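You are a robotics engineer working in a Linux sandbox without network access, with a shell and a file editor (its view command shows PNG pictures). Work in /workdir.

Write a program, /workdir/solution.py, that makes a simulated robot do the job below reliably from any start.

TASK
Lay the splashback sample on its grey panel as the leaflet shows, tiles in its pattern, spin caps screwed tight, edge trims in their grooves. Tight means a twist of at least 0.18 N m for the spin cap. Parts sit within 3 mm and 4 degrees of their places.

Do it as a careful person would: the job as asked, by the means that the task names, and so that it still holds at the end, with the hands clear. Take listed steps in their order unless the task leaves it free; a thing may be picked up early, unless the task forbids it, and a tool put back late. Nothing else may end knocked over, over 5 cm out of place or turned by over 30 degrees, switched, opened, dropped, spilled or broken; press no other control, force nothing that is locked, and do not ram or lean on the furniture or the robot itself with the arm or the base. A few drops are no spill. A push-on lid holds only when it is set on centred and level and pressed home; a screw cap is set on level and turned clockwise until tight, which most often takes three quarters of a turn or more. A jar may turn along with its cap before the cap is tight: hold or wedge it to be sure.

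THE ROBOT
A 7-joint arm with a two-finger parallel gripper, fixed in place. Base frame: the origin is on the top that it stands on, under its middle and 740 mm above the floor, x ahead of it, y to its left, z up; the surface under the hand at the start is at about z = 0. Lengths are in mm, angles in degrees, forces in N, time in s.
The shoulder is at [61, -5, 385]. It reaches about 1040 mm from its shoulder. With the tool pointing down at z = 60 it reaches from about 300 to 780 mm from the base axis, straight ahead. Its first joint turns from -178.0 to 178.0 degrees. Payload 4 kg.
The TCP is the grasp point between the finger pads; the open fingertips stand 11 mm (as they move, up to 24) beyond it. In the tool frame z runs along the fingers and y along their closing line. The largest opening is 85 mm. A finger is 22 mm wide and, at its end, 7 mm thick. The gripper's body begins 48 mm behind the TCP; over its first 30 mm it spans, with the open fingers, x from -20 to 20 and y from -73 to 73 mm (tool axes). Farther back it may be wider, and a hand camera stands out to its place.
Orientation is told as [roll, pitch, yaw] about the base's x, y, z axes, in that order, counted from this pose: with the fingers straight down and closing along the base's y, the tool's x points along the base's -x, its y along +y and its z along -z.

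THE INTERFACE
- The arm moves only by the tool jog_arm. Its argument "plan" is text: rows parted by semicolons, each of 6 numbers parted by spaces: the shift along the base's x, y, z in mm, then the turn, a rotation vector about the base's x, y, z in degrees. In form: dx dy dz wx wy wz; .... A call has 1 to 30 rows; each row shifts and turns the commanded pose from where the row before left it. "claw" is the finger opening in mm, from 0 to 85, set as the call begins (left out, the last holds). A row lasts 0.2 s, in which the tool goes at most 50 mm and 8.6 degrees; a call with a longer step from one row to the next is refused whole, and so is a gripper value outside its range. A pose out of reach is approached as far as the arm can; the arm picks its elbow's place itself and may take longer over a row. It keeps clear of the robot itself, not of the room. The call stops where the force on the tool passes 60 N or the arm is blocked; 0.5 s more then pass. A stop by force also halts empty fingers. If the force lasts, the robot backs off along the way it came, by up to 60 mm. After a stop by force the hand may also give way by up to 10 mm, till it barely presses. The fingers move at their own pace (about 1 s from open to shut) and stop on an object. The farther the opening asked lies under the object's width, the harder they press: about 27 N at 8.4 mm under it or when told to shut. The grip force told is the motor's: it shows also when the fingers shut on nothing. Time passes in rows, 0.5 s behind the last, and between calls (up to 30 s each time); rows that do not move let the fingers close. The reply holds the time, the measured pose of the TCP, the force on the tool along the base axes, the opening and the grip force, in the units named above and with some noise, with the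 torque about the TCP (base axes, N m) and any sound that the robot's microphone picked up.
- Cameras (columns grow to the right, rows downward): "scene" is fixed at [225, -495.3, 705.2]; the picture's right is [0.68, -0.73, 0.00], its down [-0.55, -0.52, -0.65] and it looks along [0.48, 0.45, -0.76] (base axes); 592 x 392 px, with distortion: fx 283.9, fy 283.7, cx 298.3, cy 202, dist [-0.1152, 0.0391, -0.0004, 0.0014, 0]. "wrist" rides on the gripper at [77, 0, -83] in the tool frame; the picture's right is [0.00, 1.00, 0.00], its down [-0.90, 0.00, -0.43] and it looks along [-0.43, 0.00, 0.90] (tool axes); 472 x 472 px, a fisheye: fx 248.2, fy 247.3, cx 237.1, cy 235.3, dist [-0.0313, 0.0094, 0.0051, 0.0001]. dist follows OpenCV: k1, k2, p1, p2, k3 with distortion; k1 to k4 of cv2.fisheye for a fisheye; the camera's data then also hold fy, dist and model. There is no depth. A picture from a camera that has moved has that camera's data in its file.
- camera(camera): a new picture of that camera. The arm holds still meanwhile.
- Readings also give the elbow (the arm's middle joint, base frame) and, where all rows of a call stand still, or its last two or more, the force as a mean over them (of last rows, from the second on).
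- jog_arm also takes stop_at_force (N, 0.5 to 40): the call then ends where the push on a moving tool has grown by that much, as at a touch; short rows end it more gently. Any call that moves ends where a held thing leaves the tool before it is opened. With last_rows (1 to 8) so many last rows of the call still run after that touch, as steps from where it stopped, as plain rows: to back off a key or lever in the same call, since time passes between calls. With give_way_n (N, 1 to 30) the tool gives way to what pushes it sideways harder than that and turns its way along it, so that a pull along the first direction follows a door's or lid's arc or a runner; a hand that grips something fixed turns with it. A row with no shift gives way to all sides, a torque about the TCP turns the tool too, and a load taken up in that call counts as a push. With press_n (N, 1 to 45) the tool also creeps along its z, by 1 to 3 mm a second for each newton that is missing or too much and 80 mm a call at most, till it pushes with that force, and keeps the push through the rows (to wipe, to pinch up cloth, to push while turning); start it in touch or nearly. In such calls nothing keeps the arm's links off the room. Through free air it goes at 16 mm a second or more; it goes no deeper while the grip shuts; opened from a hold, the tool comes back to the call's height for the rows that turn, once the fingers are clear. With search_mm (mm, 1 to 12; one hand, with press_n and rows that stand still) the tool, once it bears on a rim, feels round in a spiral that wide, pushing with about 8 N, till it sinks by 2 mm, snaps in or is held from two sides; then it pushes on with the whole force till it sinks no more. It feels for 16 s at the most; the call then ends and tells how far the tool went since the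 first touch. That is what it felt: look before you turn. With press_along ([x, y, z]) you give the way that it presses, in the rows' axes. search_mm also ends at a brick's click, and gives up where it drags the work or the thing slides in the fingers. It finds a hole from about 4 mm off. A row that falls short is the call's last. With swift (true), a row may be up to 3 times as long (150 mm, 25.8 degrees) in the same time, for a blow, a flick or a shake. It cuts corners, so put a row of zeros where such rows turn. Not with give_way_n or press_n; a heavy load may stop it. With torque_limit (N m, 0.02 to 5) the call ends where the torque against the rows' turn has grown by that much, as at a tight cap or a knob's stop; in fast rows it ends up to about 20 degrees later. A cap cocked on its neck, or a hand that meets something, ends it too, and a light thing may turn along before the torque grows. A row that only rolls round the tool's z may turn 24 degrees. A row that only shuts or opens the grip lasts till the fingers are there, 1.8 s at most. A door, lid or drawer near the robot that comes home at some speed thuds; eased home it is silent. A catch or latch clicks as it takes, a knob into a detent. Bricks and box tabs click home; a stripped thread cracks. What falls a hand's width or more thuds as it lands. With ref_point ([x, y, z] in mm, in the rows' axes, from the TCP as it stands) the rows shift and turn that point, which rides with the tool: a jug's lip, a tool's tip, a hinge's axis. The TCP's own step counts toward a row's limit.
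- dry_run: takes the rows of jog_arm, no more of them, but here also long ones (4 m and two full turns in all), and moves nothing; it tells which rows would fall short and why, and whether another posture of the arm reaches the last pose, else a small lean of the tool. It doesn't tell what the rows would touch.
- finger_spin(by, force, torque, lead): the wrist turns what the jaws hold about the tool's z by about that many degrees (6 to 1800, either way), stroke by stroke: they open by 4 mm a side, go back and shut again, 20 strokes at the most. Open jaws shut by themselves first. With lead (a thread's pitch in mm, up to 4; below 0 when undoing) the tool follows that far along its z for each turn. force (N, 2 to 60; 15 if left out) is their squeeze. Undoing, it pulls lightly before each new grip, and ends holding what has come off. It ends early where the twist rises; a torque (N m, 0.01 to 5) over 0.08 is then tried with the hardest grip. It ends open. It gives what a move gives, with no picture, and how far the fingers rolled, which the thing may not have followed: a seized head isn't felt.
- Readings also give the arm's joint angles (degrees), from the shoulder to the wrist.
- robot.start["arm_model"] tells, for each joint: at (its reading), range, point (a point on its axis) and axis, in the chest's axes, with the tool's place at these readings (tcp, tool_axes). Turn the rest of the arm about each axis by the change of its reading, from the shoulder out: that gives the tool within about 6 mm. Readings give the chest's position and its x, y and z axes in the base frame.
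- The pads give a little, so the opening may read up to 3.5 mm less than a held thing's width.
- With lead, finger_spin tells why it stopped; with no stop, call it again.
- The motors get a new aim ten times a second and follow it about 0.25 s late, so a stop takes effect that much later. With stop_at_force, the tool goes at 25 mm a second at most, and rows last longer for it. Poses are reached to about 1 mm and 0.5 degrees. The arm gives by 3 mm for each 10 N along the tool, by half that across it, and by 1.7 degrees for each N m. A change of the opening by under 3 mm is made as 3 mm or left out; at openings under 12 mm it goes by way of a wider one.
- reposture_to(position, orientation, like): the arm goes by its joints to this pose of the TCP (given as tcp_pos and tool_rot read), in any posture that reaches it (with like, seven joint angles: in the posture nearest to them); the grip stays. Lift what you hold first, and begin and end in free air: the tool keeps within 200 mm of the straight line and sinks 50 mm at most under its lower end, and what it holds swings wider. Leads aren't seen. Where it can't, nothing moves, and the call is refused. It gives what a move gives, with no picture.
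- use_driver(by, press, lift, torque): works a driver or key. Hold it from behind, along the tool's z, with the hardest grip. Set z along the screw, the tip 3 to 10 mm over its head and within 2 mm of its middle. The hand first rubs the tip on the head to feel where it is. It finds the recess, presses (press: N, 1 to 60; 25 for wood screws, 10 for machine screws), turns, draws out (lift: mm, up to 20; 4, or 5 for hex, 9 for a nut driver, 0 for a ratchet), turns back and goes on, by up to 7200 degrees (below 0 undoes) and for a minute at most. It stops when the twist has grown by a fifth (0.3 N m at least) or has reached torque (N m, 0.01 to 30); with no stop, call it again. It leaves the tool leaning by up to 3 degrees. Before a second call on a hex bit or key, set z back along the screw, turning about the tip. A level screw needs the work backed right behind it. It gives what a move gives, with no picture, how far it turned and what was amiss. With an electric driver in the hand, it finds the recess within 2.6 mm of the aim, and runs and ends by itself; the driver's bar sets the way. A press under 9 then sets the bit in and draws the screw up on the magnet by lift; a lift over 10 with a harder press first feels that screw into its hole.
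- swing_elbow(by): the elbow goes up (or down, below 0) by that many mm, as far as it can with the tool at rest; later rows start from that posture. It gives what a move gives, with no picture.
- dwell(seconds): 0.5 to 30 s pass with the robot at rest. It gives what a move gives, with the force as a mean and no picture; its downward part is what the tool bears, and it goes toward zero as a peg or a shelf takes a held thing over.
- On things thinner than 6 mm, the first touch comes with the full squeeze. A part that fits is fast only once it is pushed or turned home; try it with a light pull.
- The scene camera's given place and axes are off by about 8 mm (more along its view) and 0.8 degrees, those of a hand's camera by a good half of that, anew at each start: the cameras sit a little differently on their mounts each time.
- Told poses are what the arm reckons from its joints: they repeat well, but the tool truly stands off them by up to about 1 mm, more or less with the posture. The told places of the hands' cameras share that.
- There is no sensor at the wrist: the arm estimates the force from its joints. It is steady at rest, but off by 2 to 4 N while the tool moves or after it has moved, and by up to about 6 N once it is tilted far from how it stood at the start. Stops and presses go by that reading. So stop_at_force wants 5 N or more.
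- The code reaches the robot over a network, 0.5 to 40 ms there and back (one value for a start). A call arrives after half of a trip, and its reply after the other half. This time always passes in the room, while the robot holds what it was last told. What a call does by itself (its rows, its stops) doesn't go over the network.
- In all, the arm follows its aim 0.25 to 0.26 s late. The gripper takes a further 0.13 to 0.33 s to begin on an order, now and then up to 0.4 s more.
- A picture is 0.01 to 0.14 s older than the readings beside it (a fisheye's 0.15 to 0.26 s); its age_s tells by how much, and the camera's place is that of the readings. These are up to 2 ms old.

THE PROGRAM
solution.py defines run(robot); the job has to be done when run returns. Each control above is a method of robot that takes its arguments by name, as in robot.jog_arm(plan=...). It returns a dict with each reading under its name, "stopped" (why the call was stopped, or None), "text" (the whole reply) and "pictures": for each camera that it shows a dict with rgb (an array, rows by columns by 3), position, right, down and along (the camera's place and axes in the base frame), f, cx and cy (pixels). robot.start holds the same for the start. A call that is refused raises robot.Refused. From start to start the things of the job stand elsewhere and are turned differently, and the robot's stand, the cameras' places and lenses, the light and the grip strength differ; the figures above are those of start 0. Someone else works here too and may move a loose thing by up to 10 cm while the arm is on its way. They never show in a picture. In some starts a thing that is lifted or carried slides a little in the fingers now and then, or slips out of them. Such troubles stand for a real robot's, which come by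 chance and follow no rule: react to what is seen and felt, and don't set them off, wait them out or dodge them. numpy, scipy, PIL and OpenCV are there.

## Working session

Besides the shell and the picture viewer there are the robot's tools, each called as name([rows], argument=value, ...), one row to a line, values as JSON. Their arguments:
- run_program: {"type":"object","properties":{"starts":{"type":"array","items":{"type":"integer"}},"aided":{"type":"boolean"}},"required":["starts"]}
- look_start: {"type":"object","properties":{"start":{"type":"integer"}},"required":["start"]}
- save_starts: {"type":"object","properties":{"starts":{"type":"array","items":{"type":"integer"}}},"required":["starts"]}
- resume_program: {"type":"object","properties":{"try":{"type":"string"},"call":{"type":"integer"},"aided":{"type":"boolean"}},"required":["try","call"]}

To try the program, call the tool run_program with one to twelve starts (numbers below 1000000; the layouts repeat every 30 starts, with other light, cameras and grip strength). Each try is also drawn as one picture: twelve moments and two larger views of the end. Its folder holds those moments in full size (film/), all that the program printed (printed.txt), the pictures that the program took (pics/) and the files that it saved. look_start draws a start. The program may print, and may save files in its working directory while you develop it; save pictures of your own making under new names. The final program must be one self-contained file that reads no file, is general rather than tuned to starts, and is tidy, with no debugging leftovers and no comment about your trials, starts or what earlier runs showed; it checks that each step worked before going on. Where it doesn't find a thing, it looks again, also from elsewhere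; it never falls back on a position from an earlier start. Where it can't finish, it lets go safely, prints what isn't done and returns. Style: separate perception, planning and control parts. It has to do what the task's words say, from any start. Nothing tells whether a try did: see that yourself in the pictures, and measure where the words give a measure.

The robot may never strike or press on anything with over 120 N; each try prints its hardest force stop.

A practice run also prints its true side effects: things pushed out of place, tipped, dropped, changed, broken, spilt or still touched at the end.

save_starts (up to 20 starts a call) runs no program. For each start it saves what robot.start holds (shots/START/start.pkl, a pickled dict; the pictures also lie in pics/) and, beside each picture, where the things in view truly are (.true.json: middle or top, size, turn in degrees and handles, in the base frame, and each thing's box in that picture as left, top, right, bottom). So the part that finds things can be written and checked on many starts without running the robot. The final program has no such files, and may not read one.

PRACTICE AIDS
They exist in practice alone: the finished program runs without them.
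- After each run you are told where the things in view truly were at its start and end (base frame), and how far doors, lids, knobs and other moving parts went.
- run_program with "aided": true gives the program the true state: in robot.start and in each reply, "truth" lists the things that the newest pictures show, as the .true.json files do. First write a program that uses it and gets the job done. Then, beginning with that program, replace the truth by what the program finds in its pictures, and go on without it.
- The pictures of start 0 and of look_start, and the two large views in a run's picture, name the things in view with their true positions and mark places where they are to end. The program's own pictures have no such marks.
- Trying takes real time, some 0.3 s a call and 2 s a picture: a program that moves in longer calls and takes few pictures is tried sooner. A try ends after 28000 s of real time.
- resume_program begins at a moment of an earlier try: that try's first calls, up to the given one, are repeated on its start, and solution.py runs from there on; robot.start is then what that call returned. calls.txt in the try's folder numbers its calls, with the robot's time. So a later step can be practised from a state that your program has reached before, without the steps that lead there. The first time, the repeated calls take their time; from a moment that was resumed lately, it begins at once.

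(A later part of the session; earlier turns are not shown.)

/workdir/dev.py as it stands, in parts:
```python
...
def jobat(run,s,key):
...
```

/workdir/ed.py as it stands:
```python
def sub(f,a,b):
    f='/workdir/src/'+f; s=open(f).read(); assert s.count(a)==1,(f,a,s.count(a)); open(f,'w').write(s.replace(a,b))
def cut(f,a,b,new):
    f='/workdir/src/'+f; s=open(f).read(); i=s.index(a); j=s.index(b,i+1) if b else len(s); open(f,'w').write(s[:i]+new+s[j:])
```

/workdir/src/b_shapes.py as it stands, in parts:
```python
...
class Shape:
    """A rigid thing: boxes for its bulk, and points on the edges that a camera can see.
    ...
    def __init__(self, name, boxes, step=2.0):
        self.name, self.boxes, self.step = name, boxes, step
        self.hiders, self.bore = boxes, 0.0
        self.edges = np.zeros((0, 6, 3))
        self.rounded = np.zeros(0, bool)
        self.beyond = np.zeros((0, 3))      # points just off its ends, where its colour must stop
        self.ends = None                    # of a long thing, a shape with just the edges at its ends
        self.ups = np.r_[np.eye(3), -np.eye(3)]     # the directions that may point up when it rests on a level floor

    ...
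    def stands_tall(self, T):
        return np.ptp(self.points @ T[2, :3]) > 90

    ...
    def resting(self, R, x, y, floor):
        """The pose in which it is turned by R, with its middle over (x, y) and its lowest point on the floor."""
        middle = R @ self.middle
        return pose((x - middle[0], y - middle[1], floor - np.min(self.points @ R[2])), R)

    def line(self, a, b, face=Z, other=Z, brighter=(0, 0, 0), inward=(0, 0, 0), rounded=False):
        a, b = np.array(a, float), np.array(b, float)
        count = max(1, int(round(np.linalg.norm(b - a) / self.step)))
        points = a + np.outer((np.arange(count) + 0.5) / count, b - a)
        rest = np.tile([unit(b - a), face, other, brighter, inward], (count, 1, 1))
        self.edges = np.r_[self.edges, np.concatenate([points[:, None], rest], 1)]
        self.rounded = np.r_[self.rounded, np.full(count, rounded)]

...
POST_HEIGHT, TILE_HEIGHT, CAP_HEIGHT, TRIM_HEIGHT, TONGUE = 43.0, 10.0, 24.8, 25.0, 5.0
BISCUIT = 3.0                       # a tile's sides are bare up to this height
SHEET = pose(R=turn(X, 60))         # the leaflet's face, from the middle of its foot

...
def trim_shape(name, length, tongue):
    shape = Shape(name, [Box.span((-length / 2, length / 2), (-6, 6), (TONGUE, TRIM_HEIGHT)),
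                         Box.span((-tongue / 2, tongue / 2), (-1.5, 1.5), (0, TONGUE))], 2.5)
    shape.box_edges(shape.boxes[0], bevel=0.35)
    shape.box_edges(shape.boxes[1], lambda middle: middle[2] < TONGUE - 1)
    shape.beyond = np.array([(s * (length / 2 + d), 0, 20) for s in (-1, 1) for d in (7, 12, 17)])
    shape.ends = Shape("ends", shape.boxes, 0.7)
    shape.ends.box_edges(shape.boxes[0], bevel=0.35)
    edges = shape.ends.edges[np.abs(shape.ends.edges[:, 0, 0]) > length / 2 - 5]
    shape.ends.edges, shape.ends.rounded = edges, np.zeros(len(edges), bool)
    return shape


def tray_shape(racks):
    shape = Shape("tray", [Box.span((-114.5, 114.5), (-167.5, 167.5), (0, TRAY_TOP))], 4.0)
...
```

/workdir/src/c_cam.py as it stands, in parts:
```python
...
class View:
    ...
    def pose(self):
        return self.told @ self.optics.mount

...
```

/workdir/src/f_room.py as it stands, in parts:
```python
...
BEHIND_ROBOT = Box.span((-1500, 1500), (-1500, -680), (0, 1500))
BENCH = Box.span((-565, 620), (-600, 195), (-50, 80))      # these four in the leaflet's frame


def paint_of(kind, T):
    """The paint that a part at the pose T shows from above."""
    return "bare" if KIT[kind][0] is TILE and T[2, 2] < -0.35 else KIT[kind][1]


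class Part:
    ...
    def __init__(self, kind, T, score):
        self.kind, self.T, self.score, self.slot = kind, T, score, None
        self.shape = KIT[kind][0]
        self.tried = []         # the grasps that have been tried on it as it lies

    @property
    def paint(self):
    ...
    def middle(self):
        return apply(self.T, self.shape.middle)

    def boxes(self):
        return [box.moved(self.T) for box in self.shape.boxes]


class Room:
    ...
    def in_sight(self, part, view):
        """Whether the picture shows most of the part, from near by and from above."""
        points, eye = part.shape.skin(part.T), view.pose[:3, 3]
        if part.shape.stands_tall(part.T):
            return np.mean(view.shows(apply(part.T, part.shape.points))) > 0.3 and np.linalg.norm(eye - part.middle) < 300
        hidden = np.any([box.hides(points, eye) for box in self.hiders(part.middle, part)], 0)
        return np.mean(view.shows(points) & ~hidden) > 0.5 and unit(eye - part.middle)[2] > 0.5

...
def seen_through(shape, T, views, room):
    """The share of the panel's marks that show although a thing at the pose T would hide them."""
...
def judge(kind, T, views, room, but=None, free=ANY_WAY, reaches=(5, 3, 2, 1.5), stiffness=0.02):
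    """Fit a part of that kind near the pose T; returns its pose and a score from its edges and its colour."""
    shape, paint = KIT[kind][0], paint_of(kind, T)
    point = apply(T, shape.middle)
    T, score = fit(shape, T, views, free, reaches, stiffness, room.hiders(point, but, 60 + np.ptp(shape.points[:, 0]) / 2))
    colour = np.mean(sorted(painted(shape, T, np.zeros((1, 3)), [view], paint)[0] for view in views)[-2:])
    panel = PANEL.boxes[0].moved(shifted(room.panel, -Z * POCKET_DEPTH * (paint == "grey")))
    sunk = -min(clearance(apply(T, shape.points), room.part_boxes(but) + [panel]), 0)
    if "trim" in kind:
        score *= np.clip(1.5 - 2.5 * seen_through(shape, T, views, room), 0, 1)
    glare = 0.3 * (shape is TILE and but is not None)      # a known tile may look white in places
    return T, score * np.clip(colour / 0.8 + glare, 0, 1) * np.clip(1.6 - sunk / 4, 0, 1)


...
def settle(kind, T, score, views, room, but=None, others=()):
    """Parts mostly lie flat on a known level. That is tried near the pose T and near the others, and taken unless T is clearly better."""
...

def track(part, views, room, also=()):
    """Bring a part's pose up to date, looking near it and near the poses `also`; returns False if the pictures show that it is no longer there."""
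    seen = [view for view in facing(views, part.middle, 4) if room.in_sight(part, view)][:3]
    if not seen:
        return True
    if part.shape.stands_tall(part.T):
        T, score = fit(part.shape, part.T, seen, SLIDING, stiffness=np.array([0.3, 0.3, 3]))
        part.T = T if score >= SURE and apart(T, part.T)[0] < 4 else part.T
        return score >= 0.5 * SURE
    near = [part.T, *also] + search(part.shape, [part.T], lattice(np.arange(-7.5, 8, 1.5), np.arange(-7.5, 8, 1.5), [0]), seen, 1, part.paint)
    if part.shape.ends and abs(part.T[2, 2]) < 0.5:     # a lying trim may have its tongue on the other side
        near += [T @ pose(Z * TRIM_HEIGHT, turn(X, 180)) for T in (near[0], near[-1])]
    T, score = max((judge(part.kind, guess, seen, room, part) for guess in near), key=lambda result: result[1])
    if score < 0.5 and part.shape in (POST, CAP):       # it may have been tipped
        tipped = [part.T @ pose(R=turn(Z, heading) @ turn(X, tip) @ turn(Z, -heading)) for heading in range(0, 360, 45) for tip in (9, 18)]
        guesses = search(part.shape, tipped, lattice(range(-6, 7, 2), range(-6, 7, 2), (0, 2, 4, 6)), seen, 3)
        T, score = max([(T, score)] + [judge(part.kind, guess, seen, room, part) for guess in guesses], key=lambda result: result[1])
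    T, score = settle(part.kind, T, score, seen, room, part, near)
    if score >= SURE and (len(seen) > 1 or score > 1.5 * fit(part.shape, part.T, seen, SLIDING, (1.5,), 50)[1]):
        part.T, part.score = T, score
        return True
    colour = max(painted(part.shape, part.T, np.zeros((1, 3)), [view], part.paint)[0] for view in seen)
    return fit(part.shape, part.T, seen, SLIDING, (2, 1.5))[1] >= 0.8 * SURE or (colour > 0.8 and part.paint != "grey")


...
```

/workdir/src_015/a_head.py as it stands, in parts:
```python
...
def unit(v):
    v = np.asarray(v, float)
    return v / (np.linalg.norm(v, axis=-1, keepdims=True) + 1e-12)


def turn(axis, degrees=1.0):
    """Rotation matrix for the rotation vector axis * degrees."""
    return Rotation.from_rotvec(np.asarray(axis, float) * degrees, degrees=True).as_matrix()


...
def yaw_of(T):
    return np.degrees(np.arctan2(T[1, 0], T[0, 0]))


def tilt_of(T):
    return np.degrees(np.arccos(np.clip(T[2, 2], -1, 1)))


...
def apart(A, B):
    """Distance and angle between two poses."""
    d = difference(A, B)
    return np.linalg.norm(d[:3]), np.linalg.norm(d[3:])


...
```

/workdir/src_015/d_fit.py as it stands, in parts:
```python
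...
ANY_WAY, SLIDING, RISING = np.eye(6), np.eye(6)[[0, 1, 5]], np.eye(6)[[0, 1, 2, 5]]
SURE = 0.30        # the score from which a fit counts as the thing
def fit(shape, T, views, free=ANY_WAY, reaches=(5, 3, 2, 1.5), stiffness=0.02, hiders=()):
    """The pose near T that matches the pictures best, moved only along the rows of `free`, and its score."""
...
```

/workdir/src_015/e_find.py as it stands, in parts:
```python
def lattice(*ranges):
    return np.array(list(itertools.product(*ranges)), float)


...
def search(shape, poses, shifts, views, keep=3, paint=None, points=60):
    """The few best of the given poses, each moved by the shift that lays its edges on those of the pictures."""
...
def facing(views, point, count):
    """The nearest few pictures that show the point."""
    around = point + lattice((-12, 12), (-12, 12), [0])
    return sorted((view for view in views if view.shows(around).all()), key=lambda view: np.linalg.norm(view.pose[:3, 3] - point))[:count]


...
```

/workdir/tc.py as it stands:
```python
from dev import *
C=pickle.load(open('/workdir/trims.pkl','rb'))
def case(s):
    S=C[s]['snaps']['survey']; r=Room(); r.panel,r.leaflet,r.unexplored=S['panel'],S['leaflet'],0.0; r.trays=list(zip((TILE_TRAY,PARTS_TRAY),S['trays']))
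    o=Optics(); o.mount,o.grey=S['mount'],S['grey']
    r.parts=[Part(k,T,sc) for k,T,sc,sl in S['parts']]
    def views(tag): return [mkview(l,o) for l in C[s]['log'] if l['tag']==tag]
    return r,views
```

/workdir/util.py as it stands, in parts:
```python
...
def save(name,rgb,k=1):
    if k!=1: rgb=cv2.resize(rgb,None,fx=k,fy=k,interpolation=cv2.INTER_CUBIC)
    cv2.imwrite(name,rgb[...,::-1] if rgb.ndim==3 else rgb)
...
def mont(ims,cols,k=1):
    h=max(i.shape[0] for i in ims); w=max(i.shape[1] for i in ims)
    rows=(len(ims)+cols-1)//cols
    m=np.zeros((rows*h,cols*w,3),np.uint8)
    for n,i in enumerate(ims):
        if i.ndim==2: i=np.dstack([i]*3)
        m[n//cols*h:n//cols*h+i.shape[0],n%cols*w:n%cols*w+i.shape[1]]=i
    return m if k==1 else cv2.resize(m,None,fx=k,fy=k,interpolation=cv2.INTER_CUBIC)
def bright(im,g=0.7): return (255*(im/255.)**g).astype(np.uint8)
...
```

```bash
cd /workdir; grep -n "" runs/016_start1/trace.txt | awk -F: '$1>150' | grep -n "plan\|put down\|TROUBLE\|pick\|drag" | cut -c1-170 | head -24; L=$(grep -n "put down long" runs/016_start1/trace.txt | head -1 | cut -d: -f1); sed -n "$((L-32)),$((L+16))p" runs/016_start1/trace.txt | cut -c1-200
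```

```text
1:151:# TROUBLE no long trim was found that can be taken
11:161:# TROUBLE no long trim was found that can be taken
21:171:# TROUBLE no long trim was found that can be taken
31:181:# plan 6.10 park 30.00 30.00 14
37:187:# pick post [  42.48 -146.3    21.5 ] 0.00 0.75 [0.33 1.27 0.   0.   0.   0.75] T[43.0, -148.0, 22.0] y-1 t0
57:207:# put down post [  96.78 -332.2    21.5 ] T[97.0, -334.0, 50.0] y-2 t0
59:209:# TROUBLE no long trim was found that can be taken
# plan 24.60 park 45.32 46.00 25.00
   113 jog_ 228.1 [329.7, -247.8, 96.7] [0.0, 0.0, 150.5] F [-0.9, -1.3, 0.7] M -0.19 g 85.2 0.1  {'claw': 85.0}   
   114 repo 229.8 [409.6, -322.9, 110.6] [0.1, -0.3, 131.0] F [-1.2, -0.5, -0.5] M -0.1 g 85.2 0.0 [-43, 46, 0, 100, 0, 35, -6]   
   pic 30
   117 repo 238.1 [444.0, -401.6, 84.1] [-19.1, 41.9, 176.3] F [0.1, -1.2, 0.0] M -0.2 g 85.2 0.0 [-70, 63, -1, 89, -62, 52, 123]   
   pic 31
# pick long trim [ 455.7 -381.1    6. ] 90.00 0.70 [ -8.23  24.18  -4.86 163.66  26.85  -0.64] None
   120 repo 242.1 [442.2, -383.6, 77.9] [-0.3, 32.1, -170.9] F [-0.5, -2.1, 2.1] M -0.24 g 85.2 0.1 [-63, 55, -1, 102, -69, 31, 135]   
   pic 32
# pick long trim [ 455.68 -381.1     6.  ] 90.00 0.65 [-0.02  0.   -0.   -0.   -0.    0.01] None
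   123 jog_ 245.2 [442.3, -383.4, 77.7] [0.1, 32.0, -170.4] F [0.3, -3.1, 1.7] M -0.08 g 47.1 0.1  {'claw': 47.0}   
   124 jog_ 245.9 [442.2, -383.4, 77.8] [0.1, 32.0, -170.4] F [0.2, -3.1, 1.7] M -0.09 g 47.1 0.1    
   125 jog_ 248.6 [441.9, -383.3, 28.0] [0.0, 32.0, -170.4] F [0.2, -2.2, 1.0] M -0.04 g 47.1 0.0  {'stop_at_force': 9.0}  
   126 jog_ 250.1 [442.1, -383.1, 28.2] [0.0, 32.0, -170.4] F [0.0, -2.3, 1.1] M -0.07 g 24.9 32.9  {'claw': 0.0}   
   127 jog_ 252.2 [442.2, -382.8, 83.0] [0.1, 32.0, -170.4] F [0.9, -1.1, -0.2] M -0.35 g 24.9 32.8    
   pic 33
# sight 0.75 [-0.28  0.19  0.01 -0.01 -0.03  0.03]
   130 repo 258.3 [302.4, -261.8, 165.8] [0.2, 0.0, -170.1] F [2.0, -0.3, -1.0] M -0.27 g 24.9 32.4 [-47, 29, 1, 122, -1, 28, 58]   
   131 repo 260.8 [130.8, -378.1, 200.6] [0.1, 0.0, 119.6] F [0.2, -0.9, -0.1] M -0.23 g 24.9 32.5 [-79, 27, 1, 115, -1, 38, 20]   
   132 repo 264.8 [113.5, -327.5, 218.6] [0.0, -57.8, 119.7] F [1.0, 0.1, -0.8] M -0.19 g 24.9 32.6 [-71, 59, 2, 76, 9, 103, 10]   
   133 repo 265.6 [113.3, -327.4, 200.4] [0.0, -57.9, 119.7] F [0.7, 1.2, 1.3] M 0.08 g 24.9 32.3 [-72, 61, 0, 76, 10, 101, 8]   
   pic 34
# sight 0.69 [-0.39  0.04 -0.01  0.07 -0.01 -0.1 ]
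   136 jog_ 268.2 [83.8, -276.1, 191.5] [0.0, -57.8, 119.7] F [1.0, -0.5, -1.4] M -0.08 g 24.9 33.3    
   pic 35
# sight 0.67 [ 0.35  0.12 -0.02 -0.02  0.02  0.01]
   139 jog_ 270.2 [83.9, -276.0, 185.2] [0.0, -57.9, 119.7] F [0.2, 1.3, 0.0] M 0.0 g 24.9 32.7    
   140 jog_ 273.3 [83.6, -275.6, 164.4] [-0.1, -57.9, 119.7] F [1.1, -0.3, 2.9] M -0.11 g 24.9 33.1  {'stop_at_force': 6.0} stopped in row 13: the force on the tool changed by as much as was asked; th
   141 jog_ 274.4 [83.7, -275.9, 164.3] [0.0, -58.0, 119.7] F [1.8, -0.4, 2.4] M -0.07 g 24.9 32.8  {'stop_at_force': 6.0} stopped in row 3: the force on the tool changed by as much as was asked; the 
   142 jog_ 275.6 [83.7, -275.9, 164.3] [0.0, -58.0, 119.7] F [1.9, -0.7, 2.2] M -0.07 g 40.8 0.1  {'claw': 41.0}   
   143 jog_ 277.9 [113.9, -327.4, 201.5] [0.0, -58.0, 119.7] F [0.5, -0.2, 0.7] M -0.05 g 40.8 0.0    
   144 jog_ 279.4 [114.0, -327.4, 201.5] [0.0, -58.0, 119.7] F [0.5, -0.1, 0.6] M -0.05 g 84.9 0.0  {'claw': 85.0}   
# put down long trim [  72.44 -256.87  150.  ] None
# ===== long trim 144
# plan 9.24 slot 70.00 20.00 12
   145 jog_ 282.1 [114.0, -327.4, 201.5] [0.0, -58.0, 119.7] F [0.4, 0.0, 0.6] M -0.06 g 84.9 0.0  {'claw': 85.0}   
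   146 repo 285.2 [-12.7, -305.8, 180.5] [-0.7, -70.1, 30.4] F [0.2, 0.1, 0.0] M -0.46 g 84.9 0.1 [-125, 67, 2, 81, -24, 100, -12]   
   pic 36
# TROUBLE the long trim is no longer where it was
# ===== long trim 148
   149 jog_ 287.0 [-12.6, -305.9, 180.7] [-0.8, -70.1, 30.5] F [0.3, 0.1, -0.1] M -0.46 g 84.9 0.0  {'claw': 85.0}   
   150 jog_ 287.7 [-12.6, -305.9, 180.7] [-0.8, -70.1, 30.5] F [0.3, 0.1, 0.0] M -0.45 g 84.9 0.1     
   151 jog_ 288.4 [-12.6, -305.9, 180.7] [-0.8, -70.1, 30.5] F [0.2, 0.0, 0.0] M -0.45 g 84.9 0.0  {'claw': 85.0}   
   152 repo 291.7 [-41.7, -263.6, 122.4] [-26.1, -23.3, 92.0] F [0.2, -0.4, 1.1] M -0.2 g 84.9 0.0 [-121, 48, 1, 107, -12, 58, 38]   
   153 repo 294.9 [-78.9, -267.3, 136.6] [-0.2, -0.1, 149.9] F [0.5, 0.6, -0.7] M -0.25 g 84.9 0.1 [-119, 30, -1, 133, 3, 17, 85]   
   pic 37
   156 repo 298.6 [-5.6, -374.7, 97.0] [-0.2, -0.1, -120.1] F [0.1, 0.0, -1.0] M -0.1 g 84.9 0.1 [-115, 44, -21, 119, 38, 24, 124]   
   pic 38
# ===== long trim 158
```

```bash
cd /workdir; cat > a1.py <<'E'
from dev import *
job=jobat('016',1,None)
save('v/a.png',mont([bright(job.view(i).rgb.astype(np.uint8),0.8) for i in (32,33,35,36,37,38)],3))
E
python3 a1.py && echo ok; grep -h "put down .* trim.* \(150\|78\)\. " runs/01[56]_start*/trace.txt | wc -l; for f in runs/01[56]_start*/trace.txt; do grep -A14 "put down long trim.* 1[56][0-9]\. " $f | grep "^# \(put\|pick\|TROUB\)" | cut -c1-130 | sed "s|^|${f:5:11} |"; done
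```

```text
ok
7
015_start27 # put down long trim [ 482.08 -305.29  150.  ] None
015_start27 # pick long trim [ 481.84 -309.07  150.  ] 90.00 0.57 [-0.23 -3.77  0.    0.    0.    0.06] None
015_start31 # put down long trim [  70.6  -255.09  150.  ] None
015_start31 # pick long trim [  68.71 -256.05  150.  ] 90.00 0.63 [-1.89 -0.96  0.    0.    0.    0.  ] None
015_start31 # TROUBLE there is no clear way
016_start1/ # put down long trim [  72.44 -256.87  150.  ] None
016_start1/ # TROUBLE the long trim is no longer where it was
016_start20 # put down long trim [ 474.98 -106.41  159.  ] None
016_start20 # pick long trim [ 473.12 -104.81  159.  ] 90.00 0.64 [-1.86  1.58  0.    0.    0.   -0.08] None
016_start25 # put down long trim [ 271.5  -108.55  159.  ] None
016_start25 # pick long trim [ 271.1  -104.69  159.  ] 90.00 0.62 [-0.39  3.86  0.    0.   -0.    0.02] None
016_start26 # put down long trim [ 480.27 -306.65  150.  ] None
016_start26 # pick long trim [ 478.72 -306.06  150.  ] 90.00 0.61 [-1.54  0.59  0.    0.    0.    0.04] None
016_start28 # put down long trim [ 290.82 -204.3   159.  ] None
016_start28 # pick long trim [ 293.25 -199.35  159.  ] 90.00 0.66 [2.42 4.95 0.   0.   0.   0.  ] None
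016_start28 # TROUBLE the fingers did not shut on the long trim
016_start28 # put down long trim [ 465.89 -105.3   150.  ] None
016_start28 # pick long trim [ 465.89 -105.3   150.  ] 90.00 0.68 [0. 0. 0. 0. 0. 0.] None
016_start28 # TROUBLE the fingers did not shut on the long trim
```

View /workdir/v/a.png

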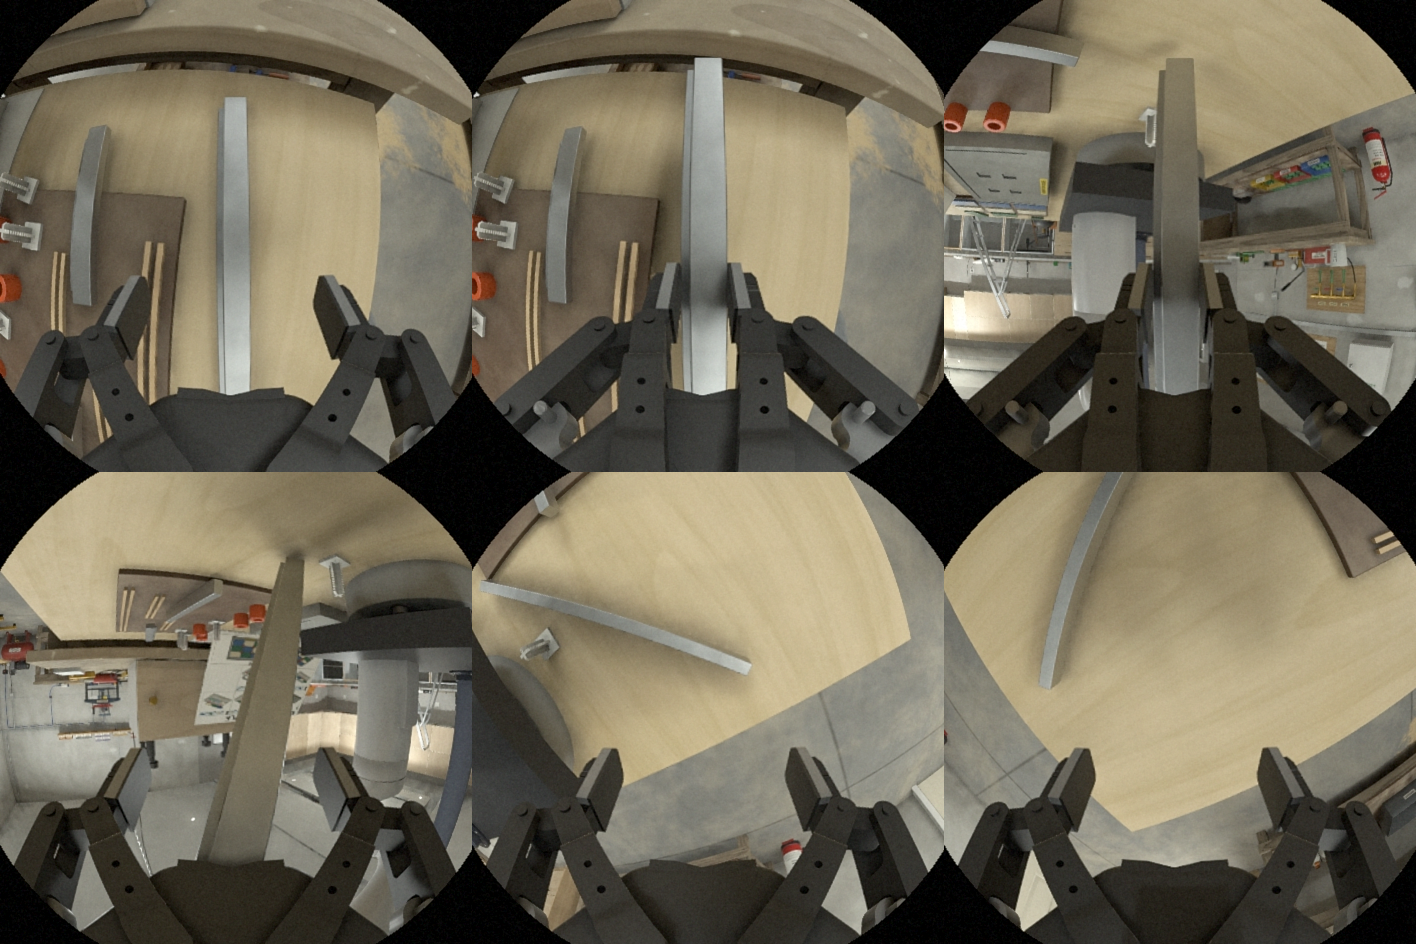

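```bash
cd /workdir; for s in 24 8 9 26; do echo == $s; grep -B7 "TROUBLE the fingers did not shut" runs/016_start$s/trace.txt | grep -v "pic [0-9]\|repo\|^--" | awk '!/jog_/ || /claw.: 0|stop_at/' | cut -c1-175; done
```

```text
== 24
# pick short trim [ 746.91 -158.54   15.  ] 90.00 0.64 [ 0.08 -0.53 -0.    0.    0.   -0.05] T[748.0, -158.0, 15.0] y45 t90
   277 jog_ 518.2 [731.2, -175.1, 38.5] [-0.2, 19.9, -135.0] F [-0.9, -1.3, 0.7] M -0.04 g 47.5 0.5  {'stop_at_force': 9.0}  
   278 jog_ 519.9 [732.8, -176.9, 42.5] [0.3, 20.0, -135.2] F [0.0, -2.0, 5.5] M 0.0 g 20.5 33.9  {'claw': 0.0}   
# TROUBLE the fingers did not shut on the short trim
== 8
# pick post [ 125.2  -162.41   10.39] 99.33 0.69 [ 0.32 -0.39 -0.    0.   -0.   -0.45] T[125.0, -162.0, 10.0] y-67 t99
   65 jog_ 145.6 [123.3, -173.5, 34.9] [23.2, -20.6, 10.3] F [-1.3, -0.5, -2.2] M 0.2 g 25.7 0.0  {'stop_at_force': 9.0}  
   66 jog_ 146.9 [123.6, -174.5, 36.2] [22.9, -20.5, 10.5] F [-0.4, -1.3, 1.8] M 0.12 g 10.1 26.9  {'claw': 0.0}   
# TROUBLE the fingers did not shut on the post
# pick post [ 122.84 -160.11   10.39] 99.33 0.71 [ 0.08  0.3   0.   -0.    0.   -0.13] T[122.0, -160.0, 10.0] y-71 t99
   98 jog_ 211.6 [119.9, -171.5, 34.7] [-23.2, 20.4, -173.1] F [-2.1, 1.1, -1.1] M 0.21 g 25.7 0.0  {'stop_at_force': 9.0}  
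   99 jog_ 212.9 [120.4, -171.3, 37.1] [-23.3, 20.4, -173.1] F [-1.3, 1.0, 5.6] M 0.15 g 9.1 26.9  {'claw': 0.0}   
# TROUBLE the fingers did not shut on the post
== 9
# pick post [735.46  61.23  25.13] 24.03 0.58 [ 0.09 -0.2  -0.01 -0.44  0.   -0.23] T[735.0, 60.0, 25.0] y-122 t24
   190 jog_ 314.7 [736.5, 45.7, 53.1] [-10.4, 34.9, -108.1] F [-1.8, -0.2, 3.5] M -0.08 g 25.5 0.0  {'stop_at_force': 9.0}  
   191 jog_ 316.2 [737.1, 46.0, 54.7] [-10.0, 34.9, -107.9] F [-1.2, 0.2, 1.4] M -0.03 g 3.1 15.1  {'claw': 0.0}   
# TROUBLE the fingers did not shut on the post
== 26
# pick post [599.93  -4.29  10.39] 99.33 0.73 [-0.61 -0.08 -0.    0.    0.   -0.38] T[600.0, -5.0, 10.0] y51 t99
   180 jog_ 285.9 [591.1, 2.9, 31.3] [0.0, 53.3, 141.2] F [-1.2, -0.7, 0.8] M -0.16 g 48.4 0.0  {'stop_at_force': 9.0}  
   181 jog_ 287.4 [591.1, 2.8, 31.1] [0.0, 53.3, 141.2] F [-1.1, -0.8, 0.9] M -0.16 g 14.8 33.8  {'claw': 0.0}   
# TROUBLE the fingers did not shut on the post
```

```bash
cd /workdir; cat > a1.py <<'E'
from tc import *
def ridge_shape(shape):
    r=Shape('ridge',[],2.5); t=shape.boxes[1].half[0]
    for y in (-1.5,1.5): r.line((-t,y,TRIM_HEIGHT+TONGUE),(t,y,TRIM_HEIGHT+TONGUE))
    return r
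FLIP=pose(Z*(TRIM_HEIGHT+TONGUE),turn(X,180))
def rs(shape,T,V): return fit(ridge_shape(shape),T if T[2,2]>0 else T@FLIP,V,SLIDING,(2,1.5),20)[1]
out=[]
for s in sorted(C):
    r,views=case(s)
    for n,p in enumerate(r.parts):
        if not p.shape.ends: continue
        V=views('trim%d'%n); T=p.T
        if s==129 and p.kind[0]=='l':
            T=judge(p.kind,p.shape.resting(turn(Z,57)@turn(X,180),821,-195,0),V,r,p)[0]; print('UPSIDE',[round(rs(p.shape,T,[v]),2) for v in V],round(rs(p.shape,T,V),2))
        elif tilt_of(T)<8: out.append(round(rs(p.shape,T,V),2))
print(out)
E
python3 a1.py
```

```text
UPSIDE [0.5, 0.82, 0.49, 0.5] 0.61
[0.0, 0.0, 0.0, 0.0, 0.09, 0.0, 0.0, 0.0, 0.0, 0.02, 0.0, 0.0, 0.06, 0.0, 0.01, 0.03, 0.01, 0.0, 0.0, 0.0, 0.03, 0.0, 0.0]
```

```bash
cd /workdir; cp -r src src_016; cat ed.py; cat > a1.py <<'E'
from ed import *
sub('b_shapes','''        self.ends = None                    # of a long thing, a shape with just the edges at its ends
''','''        self.ends = self.ridge = None       # of a trim, shapes with just the edges at its ends, and those of a tongue on its top
''')
sub('b_shapes','''    shape.ends.edges, shape.ends.rounded = edges, np.zeros(len(edges), bool)
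''','''    shape.ends.edges, shape.ends.rounded = edges, np.zeros(len(edges), bool)
    shape.ridge = Shape("ridge", [], 2.5)
    for y in (-1.5, 1.5):
        shape.ridge.line((-tongue / 2, y, TRIM_HEIGHT + TONGUE), (tongue / 2, y, TRIM_HEIGHT + TONGUE))
''')
sub('b_shapes','''SHEET = pose(R=turn(X, 60)) ''','''UPSET = pose(Z * (TRIM_HEIGHT + TONGUE), turn(X, 180))      # leaves a trim's bar in place, with the tongue on its other side
SHEET = pose(R=turn(X, 60)) ''')
sub('f_room','''        self.tried = []         # the grasps that have been tried on it as it lies
''','''        self.tried = []         # the grasps that have been tried on it as it lies
        self.studied = False    # whether it has been looked at from all sides since it was last touched
''')
sub('f_room','''    if "trim" in kind:
        score *= np.clip(1.5 - 2.5 * seen_through(shape, T, views, room), 0, 1)
''','''    if shape.ends:
        score *= np.clip(1.5 - 2.5 * seen_through(shape, T, views, room), 0, 1)
    if shape.ends and abs(T[2, 2]) > 0.9:       # on edge, it looks much the same either way up
        tongue_up = fit(shape.ridge, T if T[2, 2] > 0 else T @ UPSET, views, SLIDING, (2, 1.5), 20)[1] > 0.22
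        score *= 1 if tongue_up == (T[2, 2] < 0) else 0.65
''')
cut('f_room','def track(part, views, room','    T, score = max((judge(part.kind, guess, seen, room, part) for guess in near)','''def study(trim, views, room):
    """Work out anew how a trim lies, from pictures taken all round it; returns False if it is not there."""
    shape, heading, fits = trim.shape, yaw_of(trim.T), []
    across = lattice([0], np.arange(-18, 19, 1.5), np.arange(0, max(27, trim.middle[2] + 9), 3)) @ turn(Z, heading).T
    for roll in range(0, 360, 45):
        poses = [shape.resting(turn(Z, heading + d) @ turn(X, roll), *trim.middle[:2], 0) for d in (-1.4, -0.7, 0, 0.7, 1.4)]
        T, _ = fit(shape, search(shape, poses, across, views, 1, trim.paint)[0], views)
        T = search(shape.ends, [T], np.outer(np.arange(-40, 41), T[:3, 0]), views, 1)[0]
        fits.append(judge(trim.kind, T, views, room, trim))
    fits.sort(key=lambda result: -result[1])
    T, score = settle(trim.kind, *fits[0], views, room, trim, [fits[0][0] @ UPSET] + [T for T, _ in fits[1:4]])
    if score >= SURE:
        trim.T, trim.score = T, score
    return score >= SURE


def track_trim(trim, views, room):
    """A trim mirrors its surroundings, so from a few pictures only a level shift is believed; of one on end, only a shift across the view."""
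    if trim.shape.stands_tall(trim.T):
        across = unit(np.cross(Z, trim.middle - views[0].pose[:3, 3]))
        T, score = fit(trim.shape, trim.T, views, np.r_[across, 0, 0, 0][None], stiffness=0.3)
    else:
        kept, moved = (judge(trim.kind, T, views, room, trim, SLIDING, (3, 2, 1.5), np.array([0.1, 0.1, 0.5]))
                       for T in [trim.T] + search(trim.shape, [trim.T], NEAR_BY, views, 1, trim.paint))
        T, score = moved if moved[1] > 1.25 * kept[1] else kept
    trim.T = T if score >= SURE else trim.T
    return score >= 0.7 * SURE


def track(part, views, room, also=()):
    """Bring a part's pose up to date, looking near it and near the poses `also`; returns False if the pictures show that it is no longer there."""
    seen = [view for view in facing(views, part.middle, 4) if room.in_sight(part, view)][:3]
    if not seen:
        return True
    if part.shape.ends:
        return track_trim(part, seen, room)
    near = [part.T, *also] + search(part.shape, [part.T], NEAR_BY, seen, 1, part.paint)
''')
sub('f_room','''def paint_of(kind, T):''','''NEAR_BY = lattice(np.arange(-7.5, 8, 1.5), np.arange(-7.5, 8, 1.5), [0])


def paint_of(kind, T):''')
sub('f_room',"""these four in the leaflet's frame


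NEAR_BY""","""these four in the leaflet's frame
NEAR_BY""")
E
python3 a1.py; sed -n '/^def track(/,/^def review/p' src/f_room.py; cat > a2.py <<'E'
from tc import *
for s in sorted(C):
    r,views=case(s); line='%d'%s
    for n,p in enumerate(r.parts):
        if not p.shape.ends: continue
        V=views('trim%d'%n); t=time.time(); ok=study(p,V,r); T=p.T.copy()
        tr=[track(p,[v],r) and round(apart(T,p.T)[0],1) for v in V if not setattr(p,'T',T)]; p.T=T
        line+=' | %s %s %.2f t%.0f p%.1f %s %s'%(p.kind[0],'' if ok else 'NO',p.score,tilt_of(p.T),np.degrees(np.arcsin(p.T[2,0])),p.middle.round(1),[x and float(x) for x in tr])
    print(line,'%.1fs'%(time.time()-t),flush=True)
E
python3 a2.py
```

```text
def sub(f,a,b):
    f='/workdir/src/'+f; s=open(f).read(); assert s.count(a)==1,(f,a,s.count(a)); open(f,'w').write(s.replace(a,b))
def cut(f,a,b,new):
    f='/workdir/src/'+f; s=open(f).read(); i=s.index(a); j=s.index(b,i+1) if b else len(s); open(f,'w').write(s[:i]+new+s[j:])
def track(part, views, room, also=()):
    """Bring a part's pose up to date, looking near it and near the poses `also`; returns False if the pictures show that it is no longer there."""
    seen = [view for view in facing(views, part.middle, 4) if room.in_sight(part, view)][:3]
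    if not seen:
        return True
    if part.shape.stands_tall(part.T):
        T, score = fit(part.shape, part.T, seen, SLIDING, stiffness=np.array([0.3, 0.3, 3]))
        part.T = T if score >= SURE and apart(T, part.T)[0] < 4 else part.T
        return score >= 0.5 * SURE
    near = [part.T, *also] + search(part.shape, [part.T], lattice(np.arange(-7.5, 8, 1.5), np.arange(-7.5, 8, 1.5), [0]), seen, 1, part.paint)
    if part.shape.ends and abs(part.T[2, 2]) < 0.5:     # a lying trim may have its tongue on the other side
        near += [T @ pose(Z * TRIM_HEIGHT, turn(X, 180)) for T in (near[0], near[-1])]
    T, score = max((judge(part.kind, guess, seen, room, part) for guess in near), key=lambda result: result[1])
    if score < 0.5 and part.shape in (POST, CAP):       # it may have been tipped
        tipped = [part.T @ pose(R=turn(Z, heading) @ turn(X, tip) @ turn(Z, -heading)) for heading in range(0, 360, 45) for tip in (9, 18)]
        guesses = search(part.shape, tipped, lattice(range(-6, 7, 2), range(-6, 7, 2), (0, 2, 4, 6)), seen, 3)
        T, score = max([(T, score)] + [judge(part.kind, guess, seen, room, part) for guess in guesses], key=lambda result: result[1])
    T, score = settle(part.kind, T, score, seen, room, part, near)
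    if score >= SURE and (len(seen) > 1 or score > 1.5 * fit(part.shape, part.T, seen, SLIDING, (1.5,), 50)[1]):
        part.T, part.score = T, score
        return True
    colour = max(painted(part.shape, part.T, np.zeros((1, 3)), [view], part.paint)[0] for view in seen)
    return fit(part.shape, part.T, seen, SLIDING, (2, 1.5))[1] >= 0.8 * SURE or (colour > 0.8 and part.paint != "grey")


def review(views, room):Traceback (most recent call last):
  File "/workdir/a1.py", line 2, in <module>
    sub('b_shapes','''        self.ends = None                    # of a long thing, a shape with just the edges at its ends
    ~~~^^^^^^^^^^^^^^^^^^^^^^^^^^^^^^^^^^^^^^^^^^^^^^^^^^^^^^^^^^^^^^^^^^^^^^^^^^^^^^^^^^^^^^^^^^^^^^^^^^^^^^^^^^^^^^^^^^^^^
    ''','''        self.ends = self.ridge = None       # of a trim, shapes with just the edges at its ends, and those of a tongue on its top
    ^^^^^^^^^^^^^^^^^^^^^^^^^^^^^^^^^^^^^^^^^^^^^^^^^^^^^^^^^^^^^^^^^^^^^^^^^^^^^^^^^^^^^^^^^^^^^^^^^^^^^^^^^^^^^^^^^^^^^^^^^^^^^^^^^^^^^^^^
    ''')
    ^^^^
  File "/workdir/ed.py", line 2, in sub
    f='/workdir/src/'+f; s=open(f).read(); assert s.count(a)==1,(f,a,s.count(a)); open(f,'w').write(s.replace(a,b))
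                           ~~~~^^^
FileNotFoundError: [Errno 2] No such file or directory: '/workdir/src/b_shapes'
Traceback (most recent call last):
  File "/workdir/a2.py", line 6, in <module>
    V=views('trim%d'%n); t=time.time(); ok=study(p,V,r); T=p.T.copy()
                                           ^^^^^
NameError: name 'study' is not defined
```

```bash
cd /workdir; sed -i "s|f='/workdir/src/'+f;|f='/workdir/src/'+f.removesuffix('.py')+'.py';|" ed.py; python3 a1.py && python3 a2.py
```

```text
120 | s  0.63 t0 p-0.0 [ 423.  -164.6   21.5] [0.7, 0.6, 0.6, 0.5] | l  0.64 t0 p0.0 [ 329.8 -333.1   22.5] [0.5, 0.3, 0.5, 0.5] | s  0.63 t0 p-0.0 [ 279.7 -286.8   22.5] [0.4, 0.5, 0.7, 0.6] 1.3s
121 | l  0.59 t90 p0.0 [ 452.3 -360.2    6. ] [0.4, 1.1, 0.6, 0.2] | s  0.52 t90 p0.0 [ 482.3 -251.7   15. ] [0.5, 1.1, 0.7, 0.6] | s  0.54 t0 p0.0 [ 218.8 -245.3   21.5] [0.9, np.float64(0.0), 0.4, 0.6] 1.1s
125 | s  0.57 t0 p-0.0 [ 538.6 -149.3   12.5] [0.4, np.False_, 0.5, 1.3] | l  0.50 t0 p-0.0 [ 364.  -268.2   22.5] [np.float64(0.0), np.float64(0.0), 1.5, 1.4] | s  0.52 t0 p-0.0 [ 411.5 -175.    22.5] [0.7, 0.8, 0.8, 1.1] 1.4s
129 | l  0.61 t180 p0.0 [ 822.1 -195.    12.5] [0.1, 0.1, 0.1, 0.7] | s  0.61 t0 p0.0 [ 704.9 -103.4   22.5] [0.2, 0.3, 0.3, 0.9] | s  0.61 t0 p0.0 [ 666.4 -206.7   22.5] [0.4, 0.4, 0.4, 0.4] 1.3s
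132 | l  0.67 t0 p-0.0 [ 384.3 -370.1   22.5] [0.5, 0.2, 0.2, 0.3] | s  0.62 t90 p-0.0 [ 577.7 -278.     6. ] [0.5, 0.2, 0.3, np.float64(0.0)] | s  0.67 t0 p-0.0 [ 333.7 -324.4   22.5] [0.2, 0.1, 0.2, 0.4] 1.2s
140 | l  0.57 t90 p-0.0 [ 399.3 -310.4    6. ] [0.5, 0.6, 1.0, 1.0] | s  0.58 t90 p-0.0 [ 252.4 -186.5   15. ] [0.4, 0.4, 0.9, 0.5] | s  0.57 t0 p0.0 [ 424.6 -171.1   22.5] [0.5, 0.6, 0.5, 0.5] 1.3s
141 | s  0.55 t90 p-0.0 [ 444.4 -236.5   15. ] [0.5, 0.5, 0.8, 0.2] | l  0.57 t0 p-0.0 [ 375.8 -264.1   22.5] [np.float64(0.0), np.float64(0.0), 0.7, 0.7] | s  0.55 t0 p-0.0 [ 426.2 -171.7   22.5] [0.6, np.float64(0.0), 0.5, 0.6] 1.3s
144 | l  0.54 t0 p-0.0 [ 753.4 -222.1   22.5] [11.8, 0.4, 0.9, 0.5] | s  0.57 t0 p-0.0 [ 734.  -119.6   22.5] [0.6, 0.3, 0.7, 0.7] | s  0.64 t0 p-0.0 [ 733.8 -119.9   22.5] [np.float64(0.0), np.float64(0.0), np.float64(0.0), np.float64(0.0)] 1.3s
145 | l  0.59 t85 p0.1 [ 351.6 -307.1    6.2] [0.2, 0.4, 1.4, 0.6] | s  0.59 t90 p-0.0 [ 210.  -177.4   15. ] [0.6, 0.4, 0.9, 1.3] | s  0.57 t0 p0.0 [ 374.6 -171.1   22.5] [0.8, 1.0, 1.5, 0.4] 1.3s
146 | l  0.60 t90 p-0.0 [ 563.9 -311.1    6. ] [0.7, 0.6, 0.7, 1.2] | s  0.51 t0 p-0.0 [ 722.8 -122.3   22.5] [1.0, 0.7, 0.5, 0.6] | s  0.53 t0 p-0.0 [ 676.7 -222.4   22.5] [0.7, np.float64(0.0), 0.5, 0.5] 1.2s
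147 | s  0.55 t0 p-0.0 [649.6 -25.5  22.5] [0.6, 0.6, 0.9, 0.6] | s  0.60 t0 p-0.0 [ 610.5 -128.2   22.5] [0.6, 0.5, 0.8, 0.5] | l  0.56 t90 p-0.0 [ 655.5 -208.1    6. ] [0.8, 0.5, 2.0, 0.5] 1.3s
148 | l  0.61 t0 p0.0 [ 224.2 -324.7   22.5] [0.7, 0.9, 0.7, 0.4] | s  0.58 t0 p0.0 [ 289.5 -292.2   22.5] [0.6, 0.3, 0.6, 0.4] | s  0.55 t0 p0.0 [ 397.5 -269.1   22.5] [0.7, 0.5, 1.0, 0.5] 1.2s
```

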